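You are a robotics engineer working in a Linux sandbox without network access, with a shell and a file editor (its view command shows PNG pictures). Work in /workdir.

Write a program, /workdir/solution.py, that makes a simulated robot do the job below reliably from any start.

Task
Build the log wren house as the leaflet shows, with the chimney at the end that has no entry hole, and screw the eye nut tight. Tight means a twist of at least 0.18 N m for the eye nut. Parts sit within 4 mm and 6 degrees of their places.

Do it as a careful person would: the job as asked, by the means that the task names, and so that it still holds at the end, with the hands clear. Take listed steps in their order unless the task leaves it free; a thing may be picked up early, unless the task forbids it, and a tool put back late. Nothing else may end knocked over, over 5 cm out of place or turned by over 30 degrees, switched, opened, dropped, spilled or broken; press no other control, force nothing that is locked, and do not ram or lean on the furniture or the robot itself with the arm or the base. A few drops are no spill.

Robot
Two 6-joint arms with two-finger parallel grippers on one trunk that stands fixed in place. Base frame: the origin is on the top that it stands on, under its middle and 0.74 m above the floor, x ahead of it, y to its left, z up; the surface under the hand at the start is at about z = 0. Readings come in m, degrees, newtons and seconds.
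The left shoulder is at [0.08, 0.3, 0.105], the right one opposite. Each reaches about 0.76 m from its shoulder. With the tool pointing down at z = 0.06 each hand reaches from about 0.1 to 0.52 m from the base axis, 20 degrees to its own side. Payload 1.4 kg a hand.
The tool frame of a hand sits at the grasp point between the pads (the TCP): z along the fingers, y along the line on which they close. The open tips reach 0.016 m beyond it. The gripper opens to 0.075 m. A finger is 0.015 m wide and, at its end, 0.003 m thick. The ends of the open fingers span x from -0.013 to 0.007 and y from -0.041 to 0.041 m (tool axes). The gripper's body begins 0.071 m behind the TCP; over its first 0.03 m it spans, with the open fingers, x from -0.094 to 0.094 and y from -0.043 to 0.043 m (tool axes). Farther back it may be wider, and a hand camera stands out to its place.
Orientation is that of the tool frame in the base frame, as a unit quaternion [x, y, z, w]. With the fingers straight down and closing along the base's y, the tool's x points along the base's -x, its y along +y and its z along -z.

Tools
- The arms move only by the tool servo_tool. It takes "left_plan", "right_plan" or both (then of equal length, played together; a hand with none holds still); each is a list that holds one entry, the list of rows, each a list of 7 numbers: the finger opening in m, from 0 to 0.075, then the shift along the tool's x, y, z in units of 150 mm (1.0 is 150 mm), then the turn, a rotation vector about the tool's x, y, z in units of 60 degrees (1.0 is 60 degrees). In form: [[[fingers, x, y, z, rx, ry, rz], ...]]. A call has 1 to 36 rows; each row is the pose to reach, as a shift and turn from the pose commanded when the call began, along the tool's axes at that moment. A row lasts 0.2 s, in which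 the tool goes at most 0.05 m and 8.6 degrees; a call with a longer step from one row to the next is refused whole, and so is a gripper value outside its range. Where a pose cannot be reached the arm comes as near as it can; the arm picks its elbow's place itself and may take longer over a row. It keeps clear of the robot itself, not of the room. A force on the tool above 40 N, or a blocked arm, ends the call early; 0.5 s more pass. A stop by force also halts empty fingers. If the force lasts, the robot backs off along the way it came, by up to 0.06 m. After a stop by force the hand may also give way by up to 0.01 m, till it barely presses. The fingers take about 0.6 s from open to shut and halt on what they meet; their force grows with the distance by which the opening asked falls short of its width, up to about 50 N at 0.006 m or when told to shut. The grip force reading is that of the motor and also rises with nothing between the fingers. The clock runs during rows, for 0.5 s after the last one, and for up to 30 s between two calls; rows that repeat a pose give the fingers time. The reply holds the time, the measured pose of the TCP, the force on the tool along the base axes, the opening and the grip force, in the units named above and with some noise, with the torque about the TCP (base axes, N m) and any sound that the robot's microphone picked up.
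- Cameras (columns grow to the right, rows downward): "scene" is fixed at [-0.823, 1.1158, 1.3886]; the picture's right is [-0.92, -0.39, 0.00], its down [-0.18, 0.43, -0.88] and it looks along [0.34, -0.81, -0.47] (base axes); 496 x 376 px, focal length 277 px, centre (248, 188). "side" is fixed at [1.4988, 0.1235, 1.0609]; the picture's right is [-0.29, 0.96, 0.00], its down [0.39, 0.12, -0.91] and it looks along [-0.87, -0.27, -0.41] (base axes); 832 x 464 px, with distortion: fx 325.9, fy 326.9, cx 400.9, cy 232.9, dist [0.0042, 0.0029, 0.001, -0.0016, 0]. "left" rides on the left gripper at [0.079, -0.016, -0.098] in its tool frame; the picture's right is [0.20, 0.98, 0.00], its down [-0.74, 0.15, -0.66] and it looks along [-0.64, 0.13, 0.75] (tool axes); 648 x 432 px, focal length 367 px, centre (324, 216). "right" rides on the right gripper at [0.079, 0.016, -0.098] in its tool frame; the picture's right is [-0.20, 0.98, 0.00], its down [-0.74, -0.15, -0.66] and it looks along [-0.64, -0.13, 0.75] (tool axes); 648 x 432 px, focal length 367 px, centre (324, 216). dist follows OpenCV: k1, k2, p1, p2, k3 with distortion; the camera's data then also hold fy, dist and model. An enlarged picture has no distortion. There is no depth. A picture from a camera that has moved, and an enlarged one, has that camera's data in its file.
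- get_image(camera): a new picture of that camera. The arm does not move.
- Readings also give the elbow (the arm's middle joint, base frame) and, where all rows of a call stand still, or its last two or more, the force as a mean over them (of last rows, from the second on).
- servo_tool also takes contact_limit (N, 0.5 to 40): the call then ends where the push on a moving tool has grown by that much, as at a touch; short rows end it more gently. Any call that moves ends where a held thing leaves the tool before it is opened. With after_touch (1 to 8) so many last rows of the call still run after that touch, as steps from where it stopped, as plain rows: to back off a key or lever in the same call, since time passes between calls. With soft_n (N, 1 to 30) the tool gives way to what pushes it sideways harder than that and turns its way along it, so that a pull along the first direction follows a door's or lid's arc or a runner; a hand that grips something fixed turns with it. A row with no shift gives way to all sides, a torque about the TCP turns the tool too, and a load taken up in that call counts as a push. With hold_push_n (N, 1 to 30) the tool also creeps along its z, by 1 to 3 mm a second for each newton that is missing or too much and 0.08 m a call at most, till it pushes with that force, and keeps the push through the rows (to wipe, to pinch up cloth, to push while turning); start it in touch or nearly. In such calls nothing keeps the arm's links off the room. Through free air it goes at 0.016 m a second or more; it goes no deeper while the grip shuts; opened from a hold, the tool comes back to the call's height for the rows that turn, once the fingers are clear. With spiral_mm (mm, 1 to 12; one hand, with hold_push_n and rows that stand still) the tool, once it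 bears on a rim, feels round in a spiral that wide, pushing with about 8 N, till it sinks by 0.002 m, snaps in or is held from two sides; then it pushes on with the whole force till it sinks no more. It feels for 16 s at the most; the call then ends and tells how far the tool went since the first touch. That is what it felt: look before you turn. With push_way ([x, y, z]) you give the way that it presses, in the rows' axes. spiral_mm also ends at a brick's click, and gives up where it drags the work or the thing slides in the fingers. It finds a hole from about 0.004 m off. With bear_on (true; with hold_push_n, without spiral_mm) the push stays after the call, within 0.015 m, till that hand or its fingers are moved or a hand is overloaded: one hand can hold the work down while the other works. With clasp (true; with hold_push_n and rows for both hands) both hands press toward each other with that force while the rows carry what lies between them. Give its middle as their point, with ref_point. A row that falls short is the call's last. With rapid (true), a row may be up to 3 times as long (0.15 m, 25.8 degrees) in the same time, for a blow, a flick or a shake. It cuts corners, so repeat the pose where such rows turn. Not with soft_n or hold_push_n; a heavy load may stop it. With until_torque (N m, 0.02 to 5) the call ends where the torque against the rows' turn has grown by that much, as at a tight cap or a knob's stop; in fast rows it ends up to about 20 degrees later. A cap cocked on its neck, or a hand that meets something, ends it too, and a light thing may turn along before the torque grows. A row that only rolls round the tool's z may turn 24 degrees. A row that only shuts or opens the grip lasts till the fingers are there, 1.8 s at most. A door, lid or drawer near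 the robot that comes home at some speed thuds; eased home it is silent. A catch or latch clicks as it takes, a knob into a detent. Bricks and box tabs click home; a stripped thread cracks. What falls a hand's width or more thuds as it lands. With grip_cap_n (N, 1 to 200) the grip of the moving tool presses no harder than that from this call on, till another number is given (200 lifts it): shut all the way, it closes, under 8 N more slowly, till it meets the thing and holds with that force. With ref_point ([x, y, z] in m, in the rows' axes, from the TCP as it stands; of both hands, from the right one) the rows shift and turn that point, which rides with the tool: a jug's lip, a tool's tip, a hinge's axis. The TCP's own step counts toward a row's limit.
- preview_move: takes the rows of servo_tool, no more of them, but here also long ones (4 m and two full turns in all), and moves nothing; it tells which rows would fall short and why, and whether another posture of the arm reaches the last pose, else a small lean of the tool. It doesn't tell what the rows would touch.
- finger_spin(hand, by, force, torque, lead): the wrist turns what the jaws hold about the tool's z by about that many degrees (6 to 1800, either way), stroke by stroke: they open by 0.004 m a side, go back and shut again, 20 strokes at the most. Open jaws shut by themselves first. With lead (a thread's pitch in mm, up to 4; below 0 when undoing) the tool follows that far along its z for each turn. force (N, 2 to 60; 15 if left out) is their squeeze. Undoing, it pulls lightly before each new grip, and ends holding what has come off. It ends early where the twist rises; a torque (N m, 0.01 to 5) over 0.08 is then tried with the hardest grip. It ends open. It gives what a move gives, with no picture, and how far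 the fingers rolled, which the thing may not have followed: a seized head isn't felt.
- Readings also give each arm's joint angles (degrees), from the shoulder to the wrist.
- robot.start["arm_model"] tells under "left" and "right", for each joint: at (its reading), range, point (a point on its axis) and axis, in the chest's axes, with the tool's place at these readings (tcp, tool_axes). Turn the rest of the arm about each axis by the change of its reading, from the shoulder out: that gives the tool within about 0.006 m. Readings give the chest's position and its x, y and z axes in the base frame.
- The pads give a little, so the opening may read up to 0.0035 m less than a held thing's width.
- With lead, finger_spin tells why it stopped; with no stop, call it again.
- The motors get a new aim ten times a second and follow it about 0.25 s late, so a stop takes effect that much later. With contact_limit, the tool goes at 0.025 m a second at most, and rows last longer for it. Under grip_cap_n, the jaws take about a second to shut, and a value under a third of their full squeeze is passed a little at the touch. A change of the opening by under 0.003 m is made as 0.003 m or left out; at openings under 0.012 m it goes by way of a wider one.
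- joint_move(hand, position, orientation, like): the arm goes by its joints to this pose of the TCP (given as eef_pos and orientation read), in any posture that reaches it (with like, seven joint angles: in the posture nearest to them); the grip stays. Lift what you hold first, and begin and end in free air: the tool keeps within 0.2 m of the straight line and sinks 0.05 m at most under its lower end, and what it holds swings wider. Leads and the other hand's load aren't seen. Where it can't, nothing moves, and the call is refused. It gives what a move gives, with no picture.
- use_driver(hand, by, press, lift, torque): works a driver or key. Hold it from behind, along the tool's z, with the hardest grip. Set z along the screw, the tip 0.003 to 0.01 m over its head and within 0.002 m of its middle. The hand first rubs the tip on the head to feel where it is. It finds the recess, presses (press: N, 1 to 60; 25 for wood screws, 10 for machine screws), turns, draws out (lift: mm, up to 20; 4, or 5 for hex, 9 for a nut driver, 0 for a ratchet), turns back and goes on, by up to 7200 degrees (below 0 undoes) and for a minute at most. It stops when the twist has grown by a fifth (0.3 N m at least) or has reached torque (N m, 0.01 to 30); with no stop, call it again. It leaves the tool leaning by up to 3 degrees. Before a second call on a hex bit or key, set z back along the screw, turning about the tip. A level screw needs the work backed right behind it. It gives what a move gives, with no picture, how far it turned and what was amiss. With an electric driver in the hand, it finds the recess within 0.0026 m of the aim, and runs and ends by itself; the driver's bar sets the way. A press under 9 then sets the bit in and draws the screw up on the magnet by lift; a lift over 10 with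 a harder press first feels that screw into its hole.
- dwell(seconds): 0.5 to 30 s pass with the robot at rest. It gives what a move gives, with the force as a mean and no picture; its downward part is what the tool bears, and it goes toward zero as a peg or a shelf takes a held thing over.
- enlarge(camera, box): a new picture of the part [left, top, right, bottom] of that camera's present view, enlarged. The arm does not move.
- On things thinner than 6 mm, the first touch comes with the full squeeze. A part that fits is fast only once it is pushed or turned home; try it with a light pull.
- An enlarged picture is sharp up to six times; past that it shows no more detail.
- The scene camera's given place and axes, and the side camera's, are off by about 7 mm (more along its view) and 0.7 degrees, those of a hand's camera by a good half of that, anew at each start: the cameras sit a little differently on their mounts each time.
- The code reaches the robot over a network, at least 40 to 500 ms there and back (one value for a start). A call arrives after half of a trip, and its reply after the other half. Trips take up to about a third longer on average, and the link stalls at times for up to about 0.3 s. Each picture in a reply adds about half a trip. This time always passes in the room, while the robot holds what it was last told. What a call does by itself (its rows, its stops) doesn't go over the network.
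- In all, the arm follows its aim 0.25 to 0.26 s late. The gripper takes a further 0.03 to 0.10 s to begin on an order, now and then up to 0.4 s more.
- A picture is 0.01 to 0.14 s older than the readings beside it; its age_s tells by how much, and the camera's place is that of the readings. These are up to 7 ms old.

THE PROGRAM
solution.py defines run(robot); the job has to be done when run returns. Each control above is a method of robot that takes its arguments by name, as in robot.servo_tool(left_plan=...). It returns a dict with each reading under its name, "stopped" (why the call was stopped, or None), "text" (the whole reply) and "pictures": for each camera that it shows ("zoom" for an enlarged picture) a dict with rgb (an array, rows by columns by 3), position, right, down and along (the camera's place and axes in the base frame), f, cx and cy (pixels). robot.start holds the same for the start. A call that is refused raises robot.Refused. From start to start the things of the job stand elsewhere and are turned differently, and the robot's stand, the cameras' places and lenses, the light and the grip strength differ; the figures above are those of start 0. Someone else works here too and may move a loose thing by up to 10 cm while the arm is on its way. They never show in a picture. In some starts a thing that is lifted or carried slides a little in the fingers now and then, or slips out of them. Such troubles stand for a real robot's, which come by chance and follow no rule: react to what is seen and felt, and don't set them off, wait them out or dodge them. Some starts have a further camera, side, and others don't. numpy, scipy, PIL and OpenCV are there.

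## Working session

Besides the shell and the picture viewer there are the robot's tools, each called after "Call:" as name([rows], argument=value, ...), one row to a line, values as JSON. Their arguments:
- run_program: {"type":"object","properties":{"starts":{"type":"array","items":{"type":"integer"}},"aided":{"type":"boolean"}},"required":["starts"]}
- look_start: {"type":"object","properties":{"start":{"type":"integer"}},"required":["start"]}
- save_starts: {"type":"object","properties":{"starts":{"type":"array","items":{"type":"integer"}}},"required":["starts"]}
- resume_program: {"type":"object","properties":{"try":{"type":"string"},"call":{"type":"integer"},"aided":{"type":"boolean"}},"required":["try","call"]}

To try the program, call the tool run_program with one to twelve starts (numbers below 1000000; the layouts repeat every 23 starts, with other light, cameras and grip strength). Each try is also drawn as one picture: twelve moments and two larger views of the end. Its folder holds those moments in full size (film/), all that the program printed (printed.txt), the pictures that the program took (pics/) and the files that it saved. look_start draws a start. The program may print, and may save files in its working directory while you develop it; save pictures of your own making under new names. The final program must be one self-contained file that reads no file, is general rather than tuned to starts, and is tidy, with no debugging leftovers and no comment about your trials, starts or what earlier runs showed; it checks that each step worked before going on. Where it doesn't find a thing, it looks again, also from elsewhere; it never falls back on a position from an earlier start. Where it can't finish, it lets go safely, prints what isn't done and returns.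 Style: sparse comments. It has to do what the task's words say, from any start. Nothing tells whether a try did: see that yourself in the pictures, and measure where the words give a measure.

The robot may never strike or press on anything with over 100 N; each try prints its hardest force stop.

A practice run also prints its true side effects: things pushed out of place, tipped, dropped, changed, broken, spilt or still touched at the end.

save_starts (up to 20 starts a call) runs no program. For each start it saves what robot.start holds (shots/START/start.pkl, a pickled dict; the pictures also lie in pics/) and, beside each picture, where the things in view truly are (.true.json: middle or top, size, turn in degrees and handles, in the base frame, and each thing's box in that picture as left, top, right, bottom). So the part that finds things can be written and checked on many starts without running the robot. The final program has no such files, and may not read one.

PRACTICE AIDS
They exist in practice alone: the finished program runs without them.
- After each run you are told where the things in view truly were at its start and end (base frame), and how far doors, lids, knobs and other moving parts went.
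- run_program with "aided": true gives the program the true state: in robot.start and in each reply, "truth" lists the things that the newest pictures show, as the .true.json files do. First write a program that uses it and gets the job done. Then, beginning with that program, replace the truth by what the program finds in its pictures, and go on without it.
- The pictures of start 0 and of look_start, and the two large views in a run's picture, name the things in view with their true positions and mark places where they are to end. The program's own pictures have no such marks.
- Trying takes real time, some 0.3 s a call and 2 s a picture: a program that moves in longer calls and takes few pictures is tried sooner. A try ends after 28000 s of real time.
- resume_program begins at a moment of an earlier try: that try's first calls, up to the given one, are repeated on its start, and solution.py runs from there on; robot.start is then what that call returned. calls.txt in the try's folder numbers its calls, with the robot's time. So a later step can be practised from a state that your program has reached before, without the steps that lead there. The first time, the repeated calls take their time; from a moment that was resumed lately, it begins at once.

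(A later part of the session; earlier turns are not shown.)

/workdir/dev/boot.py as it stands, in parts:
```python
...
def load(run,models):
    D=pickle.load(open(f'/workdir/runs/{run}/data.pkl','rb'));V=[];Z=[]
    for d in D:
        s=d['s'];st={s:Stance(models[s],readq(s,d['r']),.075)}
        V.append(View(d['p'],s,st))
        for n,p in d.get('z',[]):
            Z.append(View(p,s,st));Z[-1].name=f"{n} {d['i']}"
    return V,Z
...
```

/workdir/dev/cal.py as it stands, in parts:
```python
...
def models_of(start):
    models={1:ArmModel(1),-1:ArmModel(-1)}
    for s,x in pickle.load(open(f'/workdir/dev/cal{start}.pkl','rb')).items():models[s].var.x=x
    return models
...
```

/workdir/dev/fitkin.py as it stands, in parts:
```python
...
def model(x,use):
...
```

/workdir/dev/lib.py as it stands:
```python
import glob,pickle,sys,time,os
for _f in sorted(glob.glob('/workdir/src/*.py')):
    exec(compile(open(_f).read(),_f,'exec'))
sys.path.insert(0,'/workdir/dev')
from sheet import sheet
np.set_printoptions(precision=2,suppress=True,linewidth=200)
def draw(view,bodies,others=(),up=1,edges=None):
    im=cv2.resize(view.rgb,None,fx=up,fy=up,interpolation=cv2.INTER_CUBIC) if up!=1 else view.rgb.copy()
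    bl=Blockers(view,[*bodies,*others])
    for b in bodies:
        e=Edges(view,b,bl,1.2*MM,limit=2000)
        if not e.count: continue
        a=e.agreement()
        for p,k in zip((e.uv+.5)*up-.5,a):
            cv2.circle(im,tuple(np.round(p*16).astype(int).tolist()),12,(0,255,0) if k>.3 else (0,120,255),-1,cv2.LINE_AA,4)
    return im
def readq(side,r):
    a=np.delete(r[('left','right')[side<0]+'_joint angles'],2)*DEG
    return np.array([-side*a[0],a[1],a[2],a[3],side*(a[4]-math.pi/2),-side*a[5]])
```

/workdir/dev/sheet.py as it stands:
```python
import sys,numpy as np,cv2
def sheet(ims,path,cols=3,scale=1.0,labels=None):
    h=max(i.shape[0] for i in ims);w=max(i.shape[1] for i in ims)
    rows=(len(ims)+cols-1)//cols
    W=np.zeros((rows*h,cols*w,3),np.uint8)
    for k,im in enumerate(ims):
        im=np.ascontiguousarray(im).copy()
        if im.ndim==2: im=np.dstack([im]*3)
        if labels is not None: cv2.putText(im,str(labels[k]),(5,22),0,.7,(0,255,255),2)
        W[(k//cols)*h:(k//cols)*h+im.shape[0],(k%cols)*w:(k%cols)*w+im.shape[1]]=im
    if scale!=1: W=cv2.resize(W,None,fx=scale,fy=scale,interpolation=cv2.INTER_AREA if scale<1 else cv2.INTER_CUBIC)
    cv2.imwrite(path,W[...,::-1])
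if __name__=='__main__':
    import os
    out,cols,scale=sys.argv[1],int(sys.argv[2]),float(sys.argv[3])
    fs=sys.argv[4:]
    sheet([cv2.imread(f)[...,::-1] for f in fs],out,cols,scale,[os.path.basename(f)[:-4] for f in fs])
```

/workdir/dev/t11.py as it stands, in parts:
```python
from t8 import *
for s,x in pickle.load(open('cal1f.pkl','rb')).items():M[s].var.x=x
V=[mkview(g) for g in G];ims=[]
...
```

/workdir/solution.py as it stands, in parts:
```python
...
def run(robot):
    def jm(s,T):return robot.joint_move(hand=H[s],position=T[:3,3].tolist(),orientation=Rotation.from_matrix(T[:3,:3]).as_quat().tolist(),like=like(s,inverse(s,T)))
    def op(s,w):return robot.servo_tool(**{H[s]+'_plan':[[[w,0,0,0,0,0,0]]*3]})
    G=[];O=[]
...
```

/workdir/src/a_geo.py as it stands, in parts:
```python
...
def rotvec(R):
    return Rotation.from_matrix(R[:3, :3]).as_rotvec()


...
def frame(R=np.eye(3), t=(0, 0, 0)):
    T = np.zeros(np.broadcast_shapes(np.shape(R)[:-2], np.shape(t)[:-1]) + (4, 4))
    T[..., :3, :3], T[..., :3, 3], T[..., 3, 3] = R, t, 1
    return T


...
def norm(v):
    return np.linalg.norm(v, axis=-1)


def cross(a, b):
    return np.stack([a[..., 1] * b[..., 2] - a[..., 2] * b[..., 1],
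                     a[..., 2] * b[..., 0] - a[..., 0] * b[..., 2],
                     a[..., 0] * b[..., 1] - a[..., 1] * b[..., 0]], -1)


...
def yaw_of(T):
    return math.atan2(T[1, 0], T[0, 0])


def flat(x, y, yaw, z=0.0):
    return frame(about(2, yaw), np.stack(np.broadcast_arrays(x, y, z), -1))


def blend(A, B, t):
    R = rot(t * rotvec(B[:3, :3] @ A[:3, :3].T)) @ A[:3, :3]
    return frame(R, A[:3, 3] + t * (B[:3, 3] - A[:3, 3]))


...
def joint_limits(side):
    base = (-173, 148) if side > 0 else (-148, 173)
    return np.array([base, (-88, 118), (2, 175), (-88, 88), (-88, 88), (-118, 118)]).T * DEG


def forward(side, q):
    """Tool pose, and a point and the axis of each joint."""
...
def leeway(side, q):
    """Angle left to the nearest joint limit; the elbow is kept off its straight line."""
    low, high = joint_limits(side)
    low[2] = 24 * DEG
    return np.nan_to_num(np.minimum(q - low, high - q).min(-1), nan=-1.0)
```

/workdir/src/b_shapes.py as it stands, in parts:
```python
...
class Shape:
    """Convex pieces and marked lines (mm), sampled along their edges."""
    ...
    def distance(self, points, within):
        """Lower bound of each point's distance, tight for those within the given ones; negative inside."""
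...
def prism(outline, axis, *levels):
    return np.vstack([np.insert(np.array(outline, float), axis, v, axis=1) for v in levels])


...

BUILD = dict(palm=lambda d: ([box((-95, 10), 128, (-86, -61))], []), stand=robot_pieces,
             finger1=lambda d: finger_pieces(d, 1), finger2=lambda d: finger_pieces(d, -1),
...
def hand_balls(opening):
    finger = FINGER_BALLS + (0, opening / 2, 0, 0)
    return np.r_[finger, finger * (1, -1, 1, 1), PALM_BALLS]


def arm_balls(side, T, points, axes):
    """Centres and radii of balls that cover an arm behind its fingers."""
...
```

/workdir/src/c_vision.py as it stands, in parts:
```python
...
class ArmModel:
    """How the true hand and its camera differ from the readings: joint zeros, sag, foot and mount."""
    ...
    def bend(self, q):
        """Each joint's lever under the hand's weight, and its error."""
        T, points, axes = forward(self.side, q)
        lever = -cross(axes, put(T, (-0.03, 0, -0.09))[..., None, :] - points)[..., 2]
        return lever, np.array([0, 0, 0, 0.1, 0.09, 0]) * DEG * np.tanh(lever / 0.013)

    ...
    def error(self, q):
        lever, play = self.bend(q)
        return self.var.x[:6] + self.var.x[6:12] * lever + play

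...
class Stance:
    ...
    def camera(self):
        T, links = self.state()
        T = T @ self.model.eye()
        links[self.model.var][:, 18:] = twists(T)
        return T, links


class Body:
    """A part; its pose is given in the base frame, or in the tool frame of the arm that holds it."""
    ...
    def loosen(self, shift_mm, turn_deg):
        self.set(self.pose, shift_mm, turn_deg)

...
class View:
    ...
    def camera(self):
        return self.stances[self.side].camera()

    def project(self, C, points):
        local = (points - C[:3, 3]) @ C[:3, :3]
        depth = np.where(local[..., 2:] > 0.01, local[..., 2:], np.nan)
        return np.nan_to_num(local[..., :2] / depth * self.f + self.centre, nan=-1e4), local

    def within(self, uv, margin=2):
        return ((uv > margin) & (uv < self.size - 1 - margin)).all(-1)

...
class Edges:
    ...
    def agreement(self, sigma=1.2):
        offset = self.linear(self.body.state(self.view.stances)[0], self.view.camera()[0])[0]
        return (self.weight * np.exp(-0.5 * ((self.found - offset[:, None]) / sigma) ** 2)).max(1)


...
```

View /workdir/v/a.png

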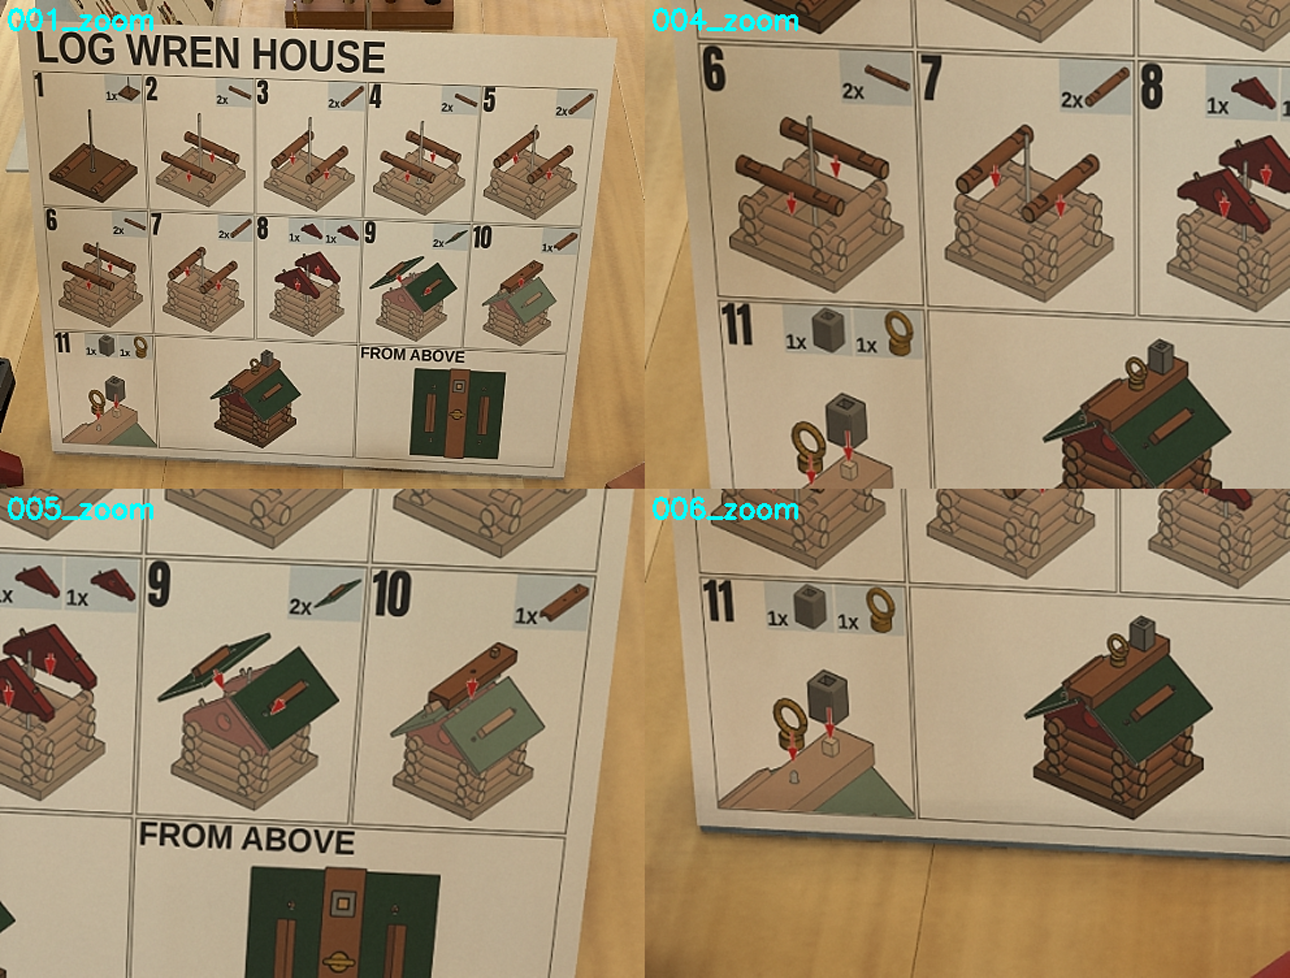

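View /workdir/v/b.png

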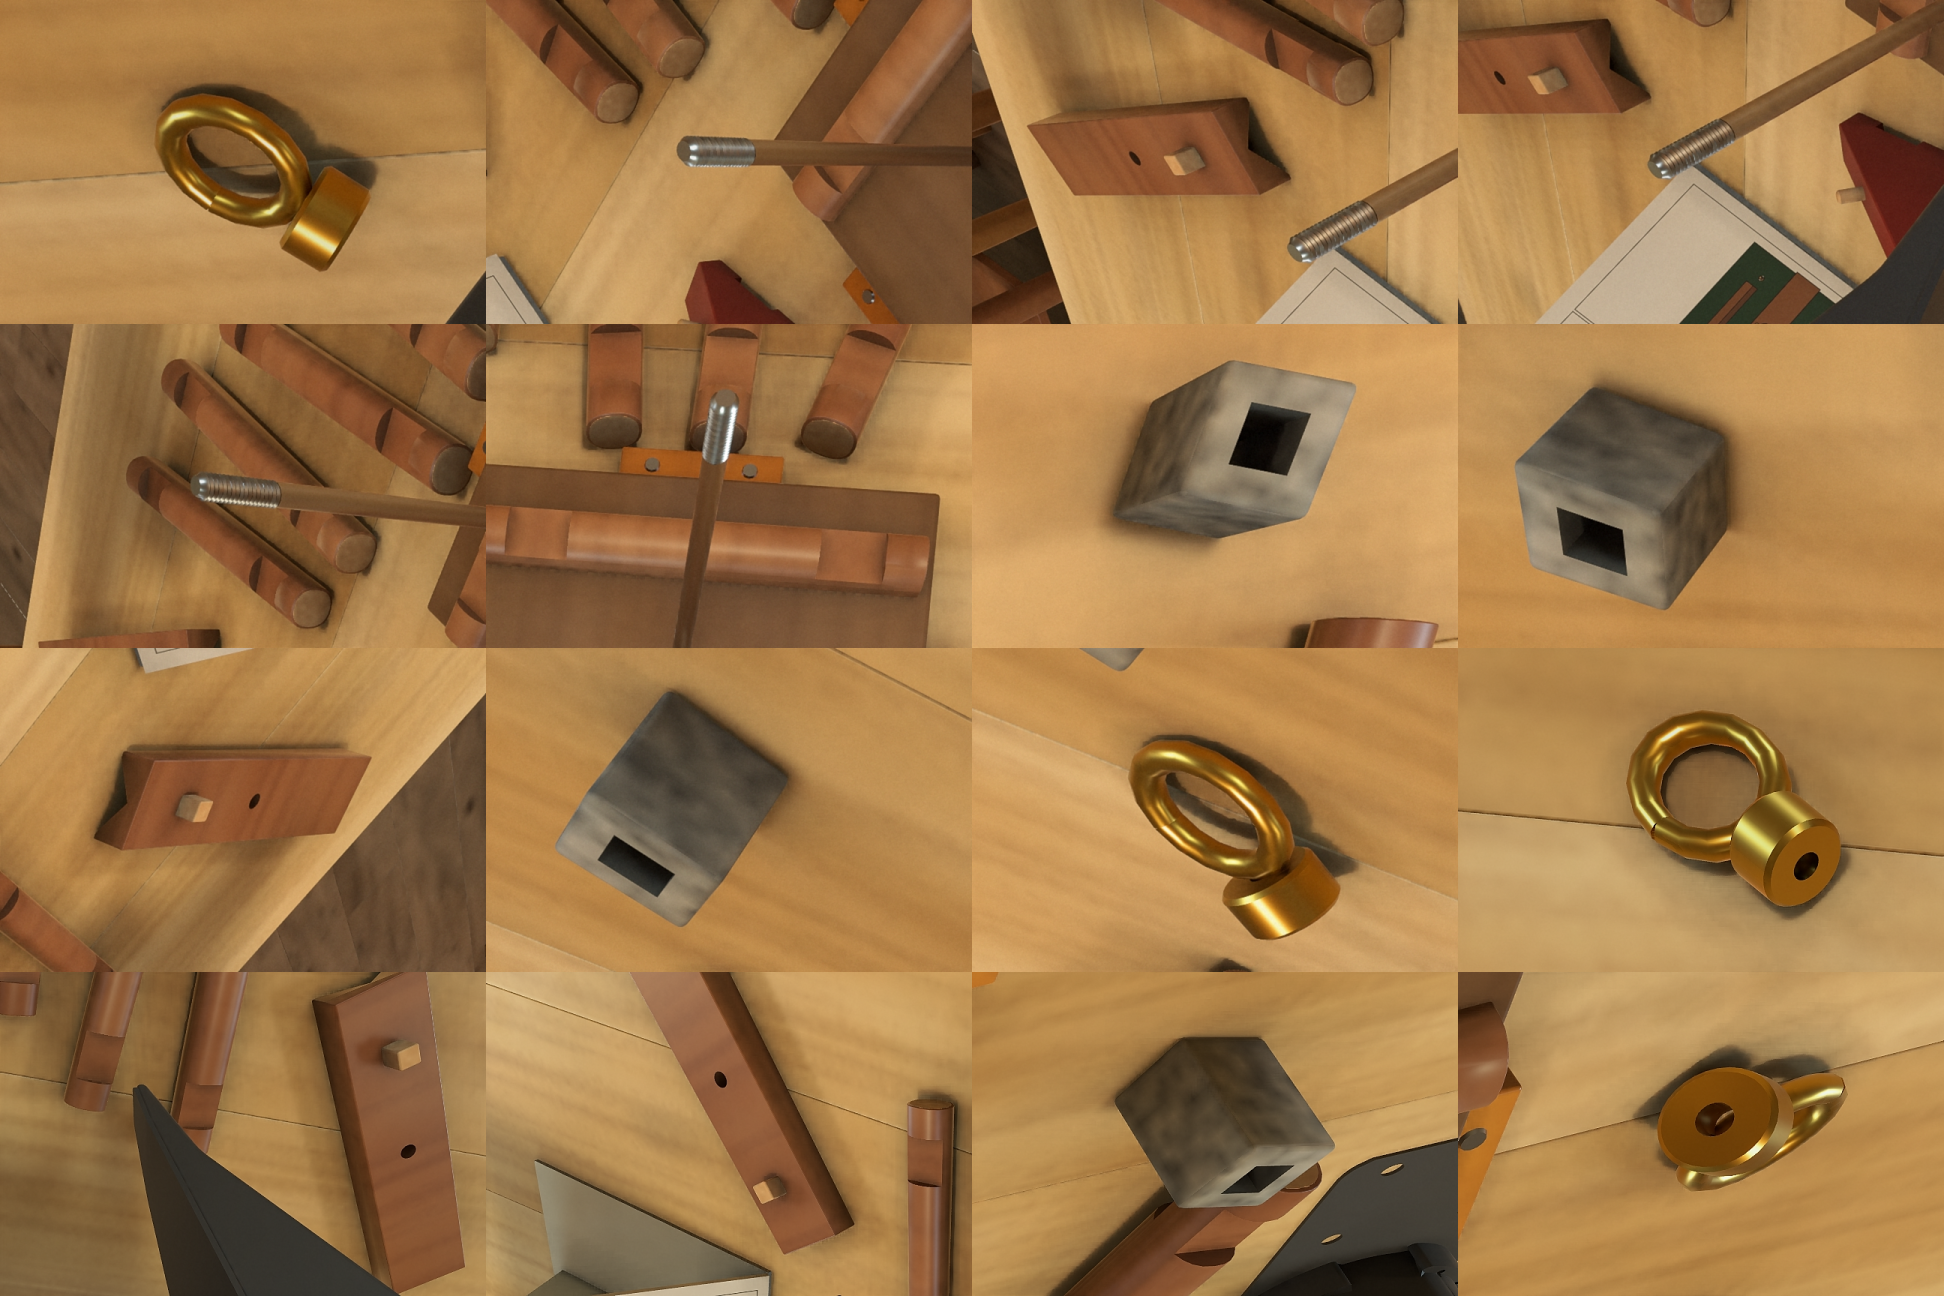

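```bash
cd /workdir/dev && cat ../runs/005_start1/solution.py; python - <<'E'
from lib import *
D=pickle.load(open('/workdir/runs/005_start1/data.pkl','rb'));print(D[0].keys());print(D[0]['r']['text'])
E
cat genviews.py | head -40
```

```text
import sys,pickle;sys.path.insert(0,'/workdir/dev')
from kin import *
def run(robot):
    V=pickle.load(open('/workdir/dev/views.pkl','rb'));D=[]
    for s,h in((1,'left'),(-1,'right')):
        for q in V[s]:
            T=fk(s,q)
            try: r=robot.joint_move(hand=h,position=T[:3,3].tolist(),orientation=Ro.from_matrix(T[:3,:3]).as_quat().tolist(),like=np.insert(np.degrees(q),2,0).tolist())
            except robot.Refused as e:
                print('refused',e);continue
            r0=r
            r=robot.dwell(seconds=.7)
            p=robot.get_image(camera=h)['pictures'][h]
            print(h,np.degrees(q).round(1),r0[h+'_joint angles'],r[h+'_joint angles'],r['clock'],r0['stopped'])
            D.append(dict(s=s,cmd=q,r0=r0,r=r,p=p))
    pickle.dump(D,open('data.pkl','wb'))
dict_keys(['s', 'cmd', 'r0', 'r', 'p'])
clock: 2.7
left_eef_pos: [0.3373, 0.2997, 0.1858]
left_orientation: [0.461, 0.871, -0.081, 0.151]
left_ft_force: [3.9, -0.3, 2.3]
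left_mean force: [3.51, -0.2, 2.03]
left_ft_torque: [0.07, 0.01, 0.05]
left_grip_width: 0.075
left_grip_force: 0.1
left_joint angles: [-2.5, -1.9, 0.0, 91.6, 79.7, 73.3, -56.8]
left_elbow: [0.0711, 0.2999, 0.3691]
right_eef_pos: [0.3992, -0.2968, 0.1307]
right_orientation: [0.004, 1.0, 0.004, 0.004]
right_ft_force: [-0.2, 1.0, -0.4]
right_mean force: [0.0, 0.01, -0.16]
right_ft_torque: [-0.03, -0.01, 0.03]
right_grip_width: 0.075
right_grip_force: 0.1
right_joint angles: [0.2, 24.8, 0.0, 72.8, 81.9, 89.5, 0.7]
right_elbow: [0.191, -0.2989, 0.3449]
chest position: [-0.0, -0.0001, 0.105]
chest axes: [[1.0, 0.0, 0.0], [0.0, 1.0, 0.0], [0.0, 0.0, 1.0]]
head pan, tilt: [1.9, 56.1]
import sys,pickle;sys.path.insert(0,'/workdir/dev')
from kin import *
rng=np.random.default_rng(0)
def camT(s):
    C=np.eye(4);r=np.array([.2*s,.98,0]);a=np.array([-.64,.13*s,.75]);r/=np.linalg.norm(r);a-=r*(a@r);a/=np.linalg.norm(a)
    C[:3,:3]=np.c_[r,np.cross(a,r),a];C[:3,3]=[.079,-.016*s,-.098];return C
body=np.array([[0,.045,.02],[0,-.045,.02],[.1,.03,-.09],[.1,-.03,-.09],[-.09,.06,-.08],[-.09,-.06,-.08],[0,.1,-.08],[0,-.1,-.08],[-.04,0,-.17]])
def safe(s,q,zmin=.09):
    T,p,a=fk(s,q,True)
    X=np.r_[body@T[:3,:3].T+T[:3,3],p[3:]-[0,0,.04]]
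    if X[:,2].min()<zmin or X[:,0].max()>.57 or (s*X[:,1]).min()<-.1:return False
    if ((np.hypot(X[:,0]-.33,X[:,1])<.11)&(X[:,2]<.23)).any():return False
    if (np.hypot(X[:,0]+.02,X[:,1])<.16).any():return False
    if (np.hypot(X[:,0]-.06,X[:,1]-.3*s)<.14).any():return False
    return True
out={}
for s in(1,-1):
    cur=np.radians([0,25,73,81,90,0]);L=[]
    while len(L)<45:
        q=rng.uniform(np.radians([-15,-30,20,20,35,-110]),np.radians([75,60,120,86,145,110]))
        if not safe(s,q):continue
        C=fk(s,q)@camT(s);d=C[:3,:3]@[0,-.25,1];d/=np.linalg.norm(d)
        if d[2]>-.6:continue
        P=C[:3,3]-d*C[2,3]/d[2]
        if not(.18<P[0]<.5 and -.1<s*P[1]<.3):continue
        if not all(safe(s,cur+(q-cur)*t) for t in np.linspace(0,1,20)):continue
        L.append(q);cur=q
        print(s,np.degrees(q).round(),C[:3,3].round(2),P.round(2))
    home=np.radians([0,25,73,81,90,0])
    while not all(safe(s,L[-1]+(home-L[-1])*t) for t in np.linspace(0,1,20)):L.pop()
    out[s]=L+[home]
pickle.dump(out,open('/workdir/dev/views.pkl','wb'))
```

```bash
cd /workdir/dev && python - <<'E'
from lib import *
for st in (1,2,6):
  D=pickle.load(open(f'/workdir/runs/005_start{st}/data.pkl','rb'))
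  for s in(1,-1):
    h=('left','right')[s<0];m=ArmModel(s);E=[];L=[];W=[];E0=[]
    prev=None
    for d in D:
        if d['s']!=s:continue
        a=d['cmd'];c=np.array([-s*a[0],a[1],a[2],a[3],s*(a[4]-math.pi/2),-s*a[5]]);q=readq(s,d['r'])
        if prev is not None:E.append((q-c)/DEG);L.append(m.bend(q)[0]);W.append(np.sign(c-prev));E0.append((readq(s,d['r0'])-q)/DEG)
        prev=c
    E,L,W=map(np.array,(E,L,W));o=''
    for j in range(6):
        A=np.c_[np.ones(len(E)),L[:,j],W[:,j]];x=np.linalg.lstsq(A,E[:,j],rcond=None)[0];o+=f'{x} {(E[:,j]-A@x).std():.2f} |'
    print(st,s,o,np.std(E0,0))
E
```

```text
1 1 [-0.01  0.   -0.01] 0.08 |[ 0.06 -0.1  -0.16] 0.13 |[-0.08  0.31 -0.09] 0.14 |[ 0.04  0.39 -0.45] 0.19 |[ 0.06  1.05 -0.58] 0.15 |[ 0.05  1.54 -0.52] 0.16 | [0.11 0.12 0.17 0.75 1.29 2.03]
1 -1 [ 0.01  0.   -0.02] 0.09 |[-0.27  1.02 -0.14] 0.11 |[-0.02 -0.03 -0.07] 0.13 |[-0.02  1.4  -0.34] 0.17 |[-0.03  2.91 -0.49] 0.14 |[-0.    8.23 -0.44] 0.14 | [0.11 0.15 0.19 0.68 1.11 2.22]
2 1 [-0.01  0.   -0.01] 0.07 |[ 0.03 -0.03 -0.16] 0.11 |[-0.09  0.34 -0.09] 0.16 |[ 0.05  0.33 -0.3 ] 0.20 |[ 0.07  0.75 -0.46] 0.15 |[ 0.03  4.57 -0.52] 0.14 | [0.1  0.13 0.19 0.75 1.34 2.04]
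2 -1 [-0.    0.   -0.02] 0.05 |[ 0.27 -0.94 -0.08] 0.09 |[-0.04  0.2  -0.06] 0.13 |[ 0.    0.23 -0.33] 0.20 |[ 0.01  3.12 -0.53] 0.12 |[-0.03  5.97 -0.51] 0.14 | [0.1  0.14 0.23 0.7  1.15 2.27]
6 1 [ 0.01  0.   -0.01] 0.07 |[ 0.07 -0.15 -0.12] 0.11 |[-0.09  0.25 -0.06] 0.13 |[ 0.03  0.96 -0.35] 0.18 |[ 0.05  0.78 -0.63] 0.18 |[ 0.02  8.76 -0.52] 0.17 | [0.1  0.13 0.2  0.78 1.29 2.  ]
6 -1 [-0.01  0.   -0.02] 0.09 |[ 0.05 -0.18 -0.13] 0.11 |[ 0.23 -0.89 -0.08] 0.15 |[-0.04  1.7  -0.41] 0.22 |[-0.02  2.81 -0.51] 0.14 |[-0.01  7.4  -0.41] 0.13 | [0.12 0.14 0.23 0.67 1.12 2.22]
```

```bash
cd /workdir && cat > src/e_motion.py <<'E'
# ---------------------------------------------------------------- moving

OPEN = 0.075
ROOM = 18 * MM


class Setback(Exception):
    """A step went otherwise than planned."""


class Arm:
    def __init__(self, side, reply):
        self.side, self.name, self.model = side, "left" if side > 0 else "right", ArmModel(side)
        self.held, self.width, self.synced = None, OPEN, False
        self.slack, self.way, self.droop = np.zeros((3, 6))
        self.dead = np.array([0.02, 0.12, 0.08, 0.36, 0.5, 0.47]) * DEG
        self.read(reply)
        self.aim = self.goal = self.q

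    def read(self, reply):
        """Joins the rounded joint and tool readings into finer joint angles."""
        angles, position, quat, self.opening, self.torque = (np.array(reply[f"{self.name}_{key}"]) for key in (
            "joint angles", "eef_pos", "orientation", "grip_width", "ft_torque"))
        q = (np.delete(angles, 2) - (0, 0, 0, 0, 90, 0)) * DEG * (-self.side, 1, 1, 1, self.side, -self.side)
        T, points, axes = forward(self.side, q)
        A = np.r_[np.eye(6) / (0.03 * DEG), cross(axes, T[:3, 3] - points).T / (0.05 * MM), axes.T / (0.035 * DEG)]
        b = np.r_[np.zeros(6), (position - T[:3, 3]) / (0.05 * MM),
                  rotvec(Rotation.from_quat(quat).as_matrix() @ T[:3, :3].T) / (0.035 * DEG)]
        self.q = q + np.linalg.lstsq(A, b, rcond=None)[0]

    def chain(self, q=None):
        q = self.q if q is None else q
        return self.model.chain(q, self.model.error(q) + self.slack)

    def pose(self, q=None):
        return self.chain(q)[0]

    def joints(self, T):
        return self.model.joints(T) - self.slack

    def balls(self, q, opening, load=None):
        """Centres and radii of the balls that cover the load, the hand and the arm."""
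        T, points, axes = self.chain(q)
        hand = hand_balls(opening)
        if load is not None:
            hand = np.r_[np.insert(load, 3, 0, axis=1), hand]
        centres, radii = arm_balls(self.side, T, points, axes)
        return np.concatenate([put(T, hand[:, :3]), centres], -2), np.r_[hand[:, 3], radii + 3 * MM]

    def load(self):
        return None if self.held is None else put(self.held.pose, self.held.shape.balls)

    def aims(self, goals):
        """Commands that lead the joints by their friction."""
        out = []
        for goal in goals:
            moved = np.abs(goal - self.goal) > 0.03 * DEG
            self.way = np.where(moved, np.sign(goal - self.goal), self.way)
            self.goal = np.where(moved, goal, self.goal)
            out.append(goal + self.dead * self.way + self.droop)
        return np.array(out)

    def learn(self):
        """In free air, what is left of a move tells of friction and load."""
        miss = np.clip(self.goal - self.q, -DEG, DEG)
        self.dead = self.dead + 0.08 * miss * self.way
        self.droop = self.droop + 0.4 * miss


def apart(centres, radii, others, sizes):
    """Least gap between each set of balls and another set."""
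    squares = (centres ** 2).sum(-1)[..., None] + (others ** 2).sum(-1) - 2 * centres @ others.T
    return (np.sqrt(np.maximum(squares, 0)) - sizes).min(-1) - radii


def paced(side, path, step, swing=7 * DEG):
    """Rows along a fine joint path, starting and ending gently."""
    T = forward(side, path)[0]
    cosine = (np.einsum("nij,nij->n", T[1:, :3, :3], T[:-1, :3, :3]) - 1) / 2
    cost = np.maximum(norm(np.diff(T[:, :3, 3], axis=0)) / step, np.arccos(np.clip(cosine, -1, 1)) / swing)
    s = np.r_[0, np.cumsum(cost + 1e-9)]
    for n in itertools.count(1):
        speed = np.minimum(np.minimum(np.arange(n), np.arange(n)[::-1]) * 0.35 + 0.4, 1)
        if speed.sum() >= s[-1]:
            at = np.cumsum(speed) / speed.sum() * s[-1]
            return np.column_stack([np.interp(at, s, column) for column in path.T])


def between(a, b):
    return np.linspace(a, b, int(np.abs((b - a) * (3, 3, 3, 2, 1.5, 1)).max() / (4.5 * DEG)) + 3)


class Rig:
    """Both arms, and what is known to stand round them."""

    def __init__(self, robot):
        self.robot, self.bodies, self.fixtures = robot, [], [Body("stand", np.eye(4))]
        self.arms = {side: Arm(side, robot.start) for side in (1, -1)}
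        self.random = np.random.default_rng(0)

    def call(self, name, **arguments):
        reply = getattr(self.robot, name)(**arguments)
        note("call", name, arguments, reply)
        if "left_eef_pos" in reply:
            for arm in self.arms.values():
                arm.read(reply)
        return reply

    def standing(self):
        return [b for b in self.bodies if b.holder is None]

    def room(self, arm, Q, opening, load=None, skip=(), alone=False):
        """Least clearance of an arm and its load at each of the joint readings Q."""
        centres, radii = arm.balls(Q, opening, load)
        d = centres[..., 2] - radii
        low, high = centres.min((0, 1)) - 0.1, centres.max((0, 1)) + 0.1
        for body in self.standing() + self.fixtures:
            pose = body.pose
            middle = put(pose, body.shape.middle)
            if body not in skip and norm(middle - np.clip(middle, low, high)) < body.shape.radius:
                d = np.minimum(d, body.shape.distance(put(inv(pose), centres), radii + 2 * ROOM) - radii)
        column = np.array([(0.06, 0.3 * arm.side, z) for z in (0.04, 0.1)])
        d[:, :-3] = np.minimum(d[:, :-3], apart(centres[:, :-3], radii[:-3], column, 0.06))
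        d = d.min(1)
        if not alone:
            other = self.arms[-arm.side]
            others, sizes = other.balls(other.q, other.opening, other.load())
            some = (np.arange(len(sizes)) % 3 == 0) | (sizes > 0.012)
            others, sizes = others[some], sizes[some] + 3 * MM
            near = (apart(centres[:, ::4].reshape(1, -1, 3), 0, others, sizes).reshape(len(d), -1).min(1) < 0.13)
            if near.any():
                d[near] = np.minimum(d[near], apart(centres[near], radii, others, sizes).min(1))
        return d

    def play(self, arm, goals, width=None, hold=0, **options):
        """Runs rows of joint goals; an early stop is a setback."""
        aims = arm.aims([*goals, *[goals[-1]] * hold])
        arm.width = arm.width if width is None else width
        while len(aims):
            steps = inv(forward(arm.side, arm.aim)[0]) @ forward(arm.side, aims[:36])[0]
            turns = Rotation.from_matrix(steps[:, :3, :3]).as_rotvec()
            count = np.argmax(np.r_[norm(turns) > 168 * DEG, True])
            rows = np.c_[np.full(len(steps), arm.width), steps[:, :3, 3] / 0.15, turns / (60 * DEG)][:count]
            reply = self.call("servo_tool", **{arm.name + "_plan": [rows.tolist()]}, **options)
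            if reply["stopped"]:
                arm.aim = arm.goal = arm.q
                arm.way, arm.synced = np.zeros(6), False
                raise Setback(reply["stopped"])
            arm.aim, aims = aims[count - 1], aims[count:]

    def grip(self, arm, width, **options):
        self.play(arm, [arm.goal], width, **options)

    def sync(self, arm):
        """Makes the commanded pose known again; the hand must be in free air."""
        T, q = forward(arm.side, arm.aim)[0], arm.aim / DEG
        like = np.insert(q * (-arm.side, 1, 1, 1, arm.side, -arm.side) + (0, 0, 0, 0, 90, 0), 2, 0)
        try:
            self.call("joint_move", hand=arm.name, position=T[:3, 3].tolist(), like=like.tolist(),
                      orientation=Rotation.from_matrix(T[:3, :3]).as_quat().tolist())
            arm.synced = True
        except self.robot.Refused:
            pass

    def track(self, arm, poses, step):
        """Rows that carry the tool straight from pose to pose."""
        rows, here = [], arm.pose(arm.goal)
        for T in poses:
            path = arm.joints(np.array([blend(here, T, t) for t in np.linspace(0, 1, 9)]))
            if leeway(arm.side, path).min() < -2 * DEG:
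                raise Setback("a straight move is out of reach")
            rows += list(paced(arm.side, path, step))
            here = T
        return rows

    def line(self, arm, *poses, step=20 * MM, **options):
        self.play(arm, self.track(arm, poses, step), **options)

    def route(self, arm, goal, opening):
        """Corners of a short clear way in joint space, or None."""
        start, load, weight = arm.goal, arm.load(), np.array([3, 3, 3, 1.5, 1.5, 0.7])
        ends = np.array([start, goal])
        tips, tight = arm.pose(ends)[:, :3, 3], self.room(arm, ends, opening, load)

        def clear(Q):
            away = norm(arm.pose(Q)[:, None, :3, 3] - tips)
            need = np.minimum((tight - 0.25 * np.abs(tight) - MM + 0.15 * away).min(1), ROOM)
            return self.room(arm, Q, opening, load) >= need

        def passes(a, b):
            Q = between(a, b)
            return clear(Q[2::5]).all() and clear(Q).all()

        if passes(start, goal):
            return [start, goal]
        low, high = joint_limits(arm.side)
        trees = [[start]], [[goal]]
        for spread in (6, 10, 15, 22, 30, 40, 55):
            vias = start + self.random.random((90, 1)) * (goal - start)
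            vias += self.random.normal(size=vias.shape) * spread * DEG * (0.7, 0.8, 1, 1.2, 1, 1)
            vias = np.clip(vias, np.maximum(low, (-9, -9, 24 * DEG, -9, -9, -9)) + 3 * DEG, high - 3 * DEG)
            vias = vias[clear(vias)]
            for via in vias[np.argsort(norm((vias - start) * weight) + norm((vias - goal) * weight))[:14]]:
                joined = []
                for tree in trees:
                    nearest = sorted(tree, key=lambda way: (len(way) > 1, norm((way[-1] - via) * weight)))[:3]
                    way = next((way for way in nearest if passes(way[-1], via)), None)
                    if way is not None:
                        tree.append(way + [via])
                        joined.append(way)
                if len(joined) == 2:
                    return joined[0] + [via] + joined[1][::-1]
        return None

    def travel(self, arm, goal, width=None):
        """Goes through free air to these joint readings."""
        width = arm.width if width is None else width
        corners = self.route(arm, goal, arm.opening if arm.held else max(width, arm.opening))
        if corners is None:
            raise Setback("no clear way")
        if not arm.synced:
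            self.sync(arm)
        arm.slack = np.zeros(6)
        rows = [q for a, b in zip(corners, corners[1:]) for q in paced(arm.side, between(a, b), 40 * MM)]
        self.play(arm, rows, width, hold=2)
        arm.learn()
E
python - <<'E'
import re
s=open('/workdir/src/b_shapes.py').read()
s=s.replace('''BUILD = dict(palm=''','''def leaflet_pieces(d):
    return [prism([(0, 0), (150, 0), (95, 310)], 1, -215, 215)], []


BUILD = dict(leaflet=leaflet_pieces, palm=''')
open('/workdir/src/b_shapes.py','w').write(s)
E
cd dev; python - <<'E'
from lib import *
import json
# where is the leaflet in start 1?  look at views that show it
from cal import *
m=models_of(1);V,_=load('005_start1',m)
L=Body('leaflet',flat(.60,.03,0))
ims=[]
for i,v in enumerate(V):
    C=v.camera()[0];uv,l=v.project(C,put(L.pose,L.shape.points));n=v.within(uv)&(uv[:,1]<330)
    ims.append((n.sum(),i))
print(sorted(ims)[::-1][:12])
for st in (1,2,6):
    d=pickle.load(open(f'/workdir/shots/{st}/start.pkl','rb'))
    for k,p in d['pictures'].items():
        if k in('scene','side'):print(st,k,np.round(p['position'],2),p['rgb'].shape,p['f'])
E
```

```text
[(np.int64(975), 65), (np.int64(943), 70), (np.int64(894), 49), (np.int64(883), 33), (np.int64(879), 12), (np.int64(818), 0), (np.int64(802), 72), (np.int64(797), 80), (np.int64(789), 87), (np.int64(785), 82), (np.int64(735), 68), (np.int64(729), 11)]
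1 scene [-0.08  0.    0.63] (376, 496, 3) 249.9
1 side [ 1.64 -0.14  1.2 ] (464, 832, 3) 346.0
2 scene [-0.09 -0.01  0.62] (376, 496, 3) 231.4
2 side [ 1.56 -0.07  1.3 ] (464, 832, 3) 330.8
6 scene [ 1.59 -0.21  1.24] (376, 496, 3) 285.8
6 side [-0.52  1.89  1.42] (464, 832, 3) 501.9
```

```bash
cd /workdir/dev; sed -i "s/Stance(models\[s\],readq(s,d\['r'\]),.075)/Stance(models[s],readq(s,d['r']),.075)/" boot.py; cat > t15.py <<'E'
from cal import *
m=models_of(1)
for s,x in pickle.load(open('cal1f.pkl','rb')).items():m[s].var.x=x
V,_=load('005_start1',m)
L=Body('leaflet',flat(.60,.03,0))
ims=[draw(V[i],[L]) for i in(65,70,49,33,12,72)]
for st in(1,6):
    d=pickle.load(open(f'/workdir/shots/{st}/start.pkl','rb'))
    for k in('scene','side'):
        p=d['pictures'][k];C=frame(np.c_[p['right'],p['down'],p['along']],p['position']);c=put(inv(C),np.array([.6,0,.1]));u=c[:2]/c[2]*p['f']+(p['cx'],p['cy']);w=.55/c[2]*p['f']
        M=np.array([[w/324,0,u[0]-w],[0,w/324,u[1]-w/1.5]]);ims.append(cv2.warpAffine(p['rgb'],M,(648,432),flags=cv2.INTER_CUBIC|cv2.WARP_INVERSE_MAP))
sheet(ims[:8]+ims[8:9],'/workdir/v/a.png',3)
E
python t15.py
```

```text
(no output)
```

View /workdir/v/a.png

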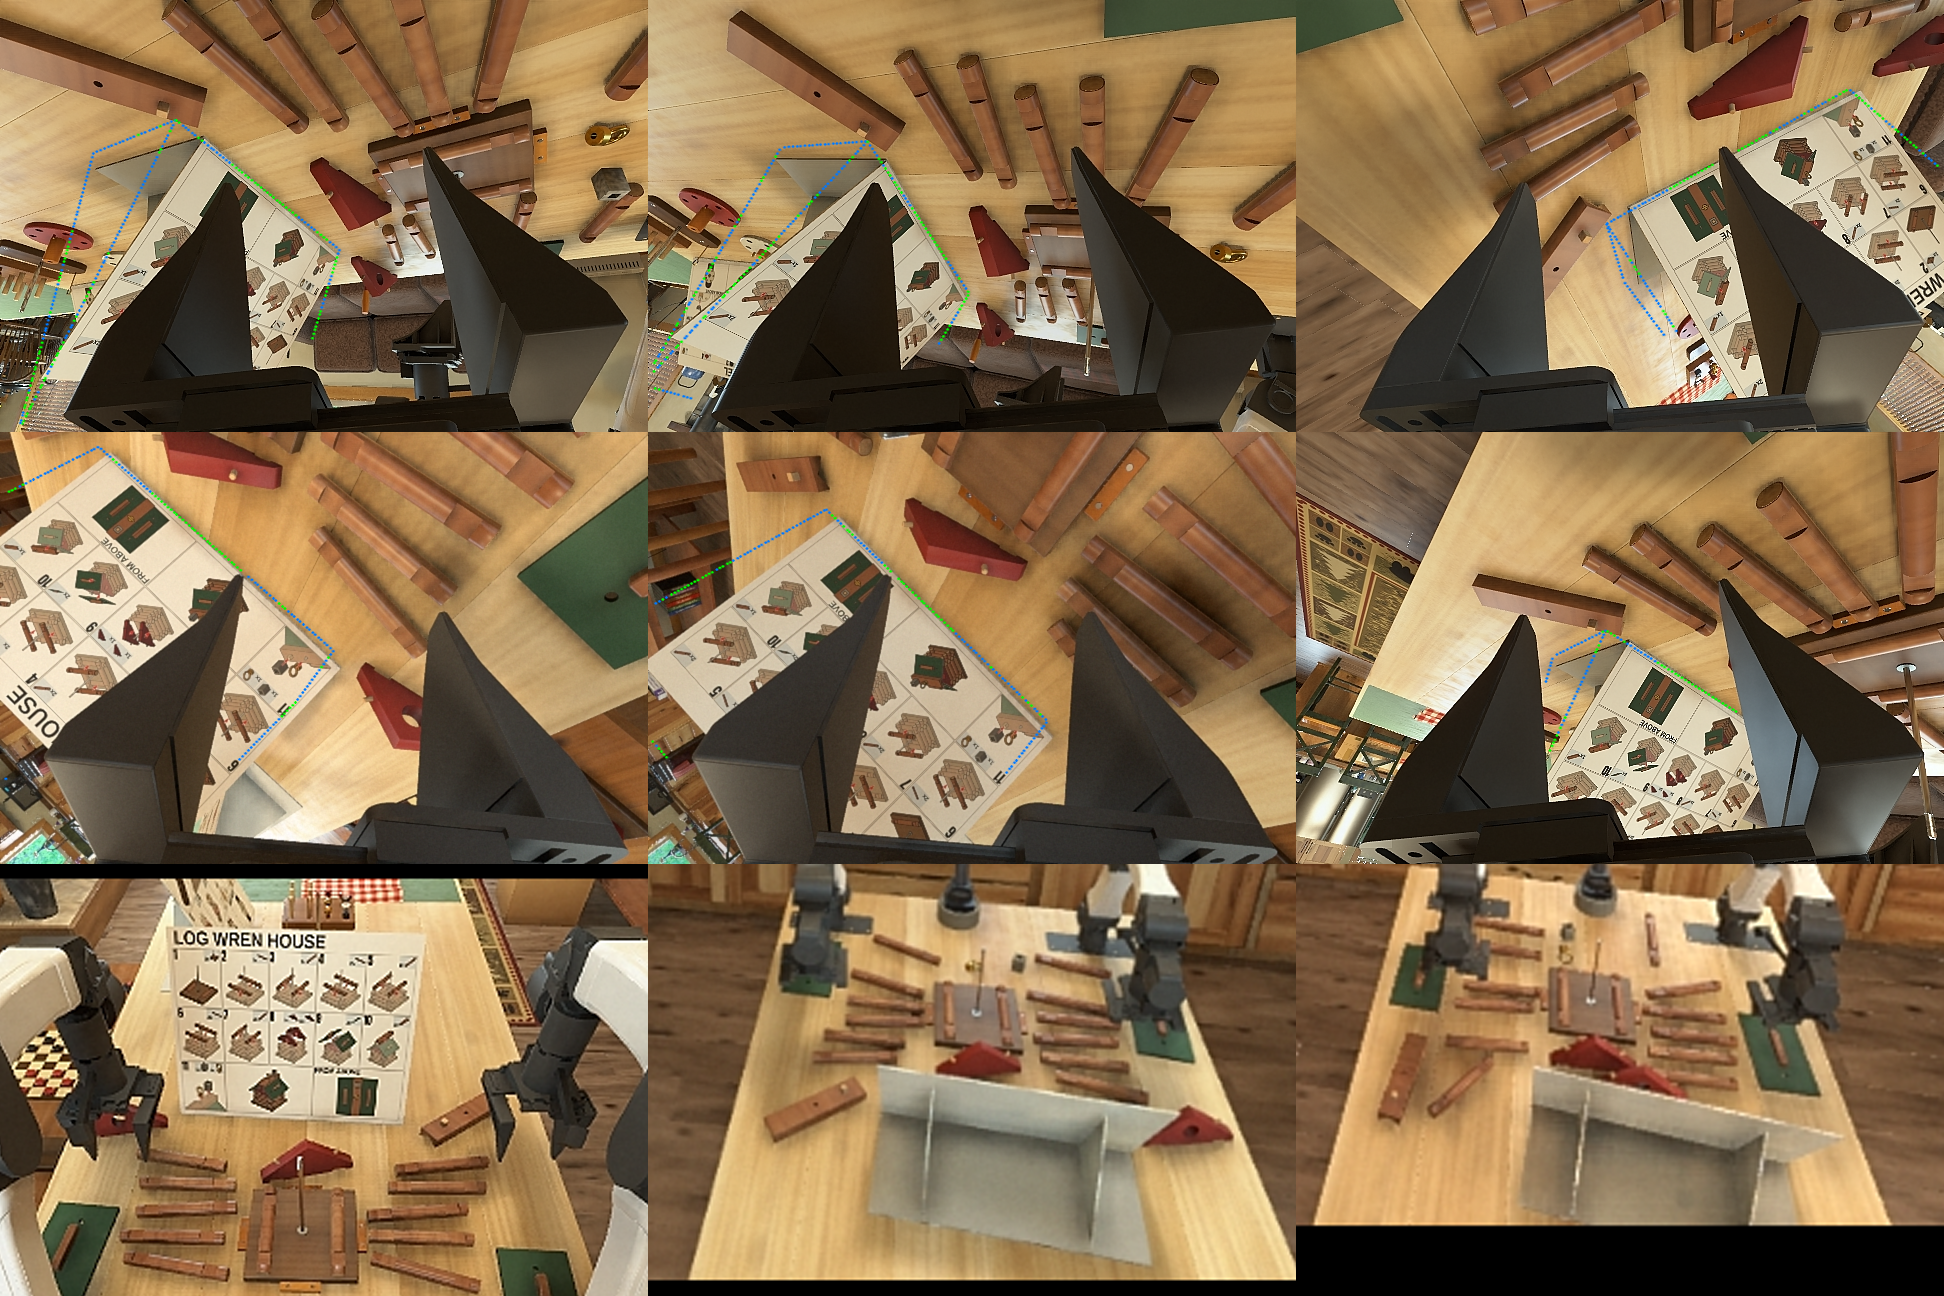

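```bash
cd /workdir/dev; cat > t16.py <<'E'
from cal import *
m=models_of(1)
for s,x in pickle.load(open('cal1f.pkl','rb')).items():m[s].var.x=x
V,_=load('005_start1',m)
d=pickle.load(open(f'/workdir/shots/1/start.pkl','rb'));p=d['pictures']['scene'];C=frame(np.c_[p['right'],p['down'],p['along']],p['position']);c=put(inv(C),np.array([.6,0,.1]));u=c[:2]/c[2]*p['f']+(p['cx'],p['cy']);w=.55/c[2]*p['f']
px=np.array([(181,251),(405,258),(167,62),(426,70)])*w/324+(u[0]-w,u[1]-w/1.5)
def f(x):
    P=put(flat(*x[:3]),np.array([(0,x[3],0.003),(0,-x[3],0.003),(x[4],x[3],x[5]),(x[4],-x[3],x[5])]));c=put(inv(C),P)
    return (c[:,:2]/c[:,2:]*p['f']+(p['cx'],p['cy'])-px).ravel()
r=least_squares(f,[.6,0,0,.2,.15,.2]);print(r.x*1e3,r.fun)
best=None
for W in(200,205,210):
  for X,Z in((r.x[4]*1e3,r.x[5]*1e3),):
    SHAPES['leaflet']=Shape([prism([(0,0),(X,0),(X,Z)],1,-W,W)])
    L=Body('leaflet',flat(.6,.045,0));L.loosen([10,10,.01],[.01,.01,2]);E=fit([V[i] for i in(65,70,49,33,12,72,0,80)],[L],[L.var],reaches=(15,8,4,2))
    print(W,L.pose[:3,3]*1e3,yaw_of(L.pose)/DEG,np.concatenate([e.agreement() for e in E]).mean())
sheet([draw(V[i],[L]) for i in(65,49,33,12)],'/workdir/v/a.png',2)
E
python t16.py
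```

```text
[611.73  57.11 -22.16 211.19 161.21 257.78] [ 0.09 -0.39  0.13  0.39 -0.07  0.33 -0.12 -0.34]
200 [602.44  50.56   0.  ] -3.738682932421778 0.5100460776883394
205 [602.77  54.82   0.  ] -3.7354336382547615 0.5225486275064429
210 [603.43  56.35   0.  ] -3.0470584051398006 0.528741541227815
```

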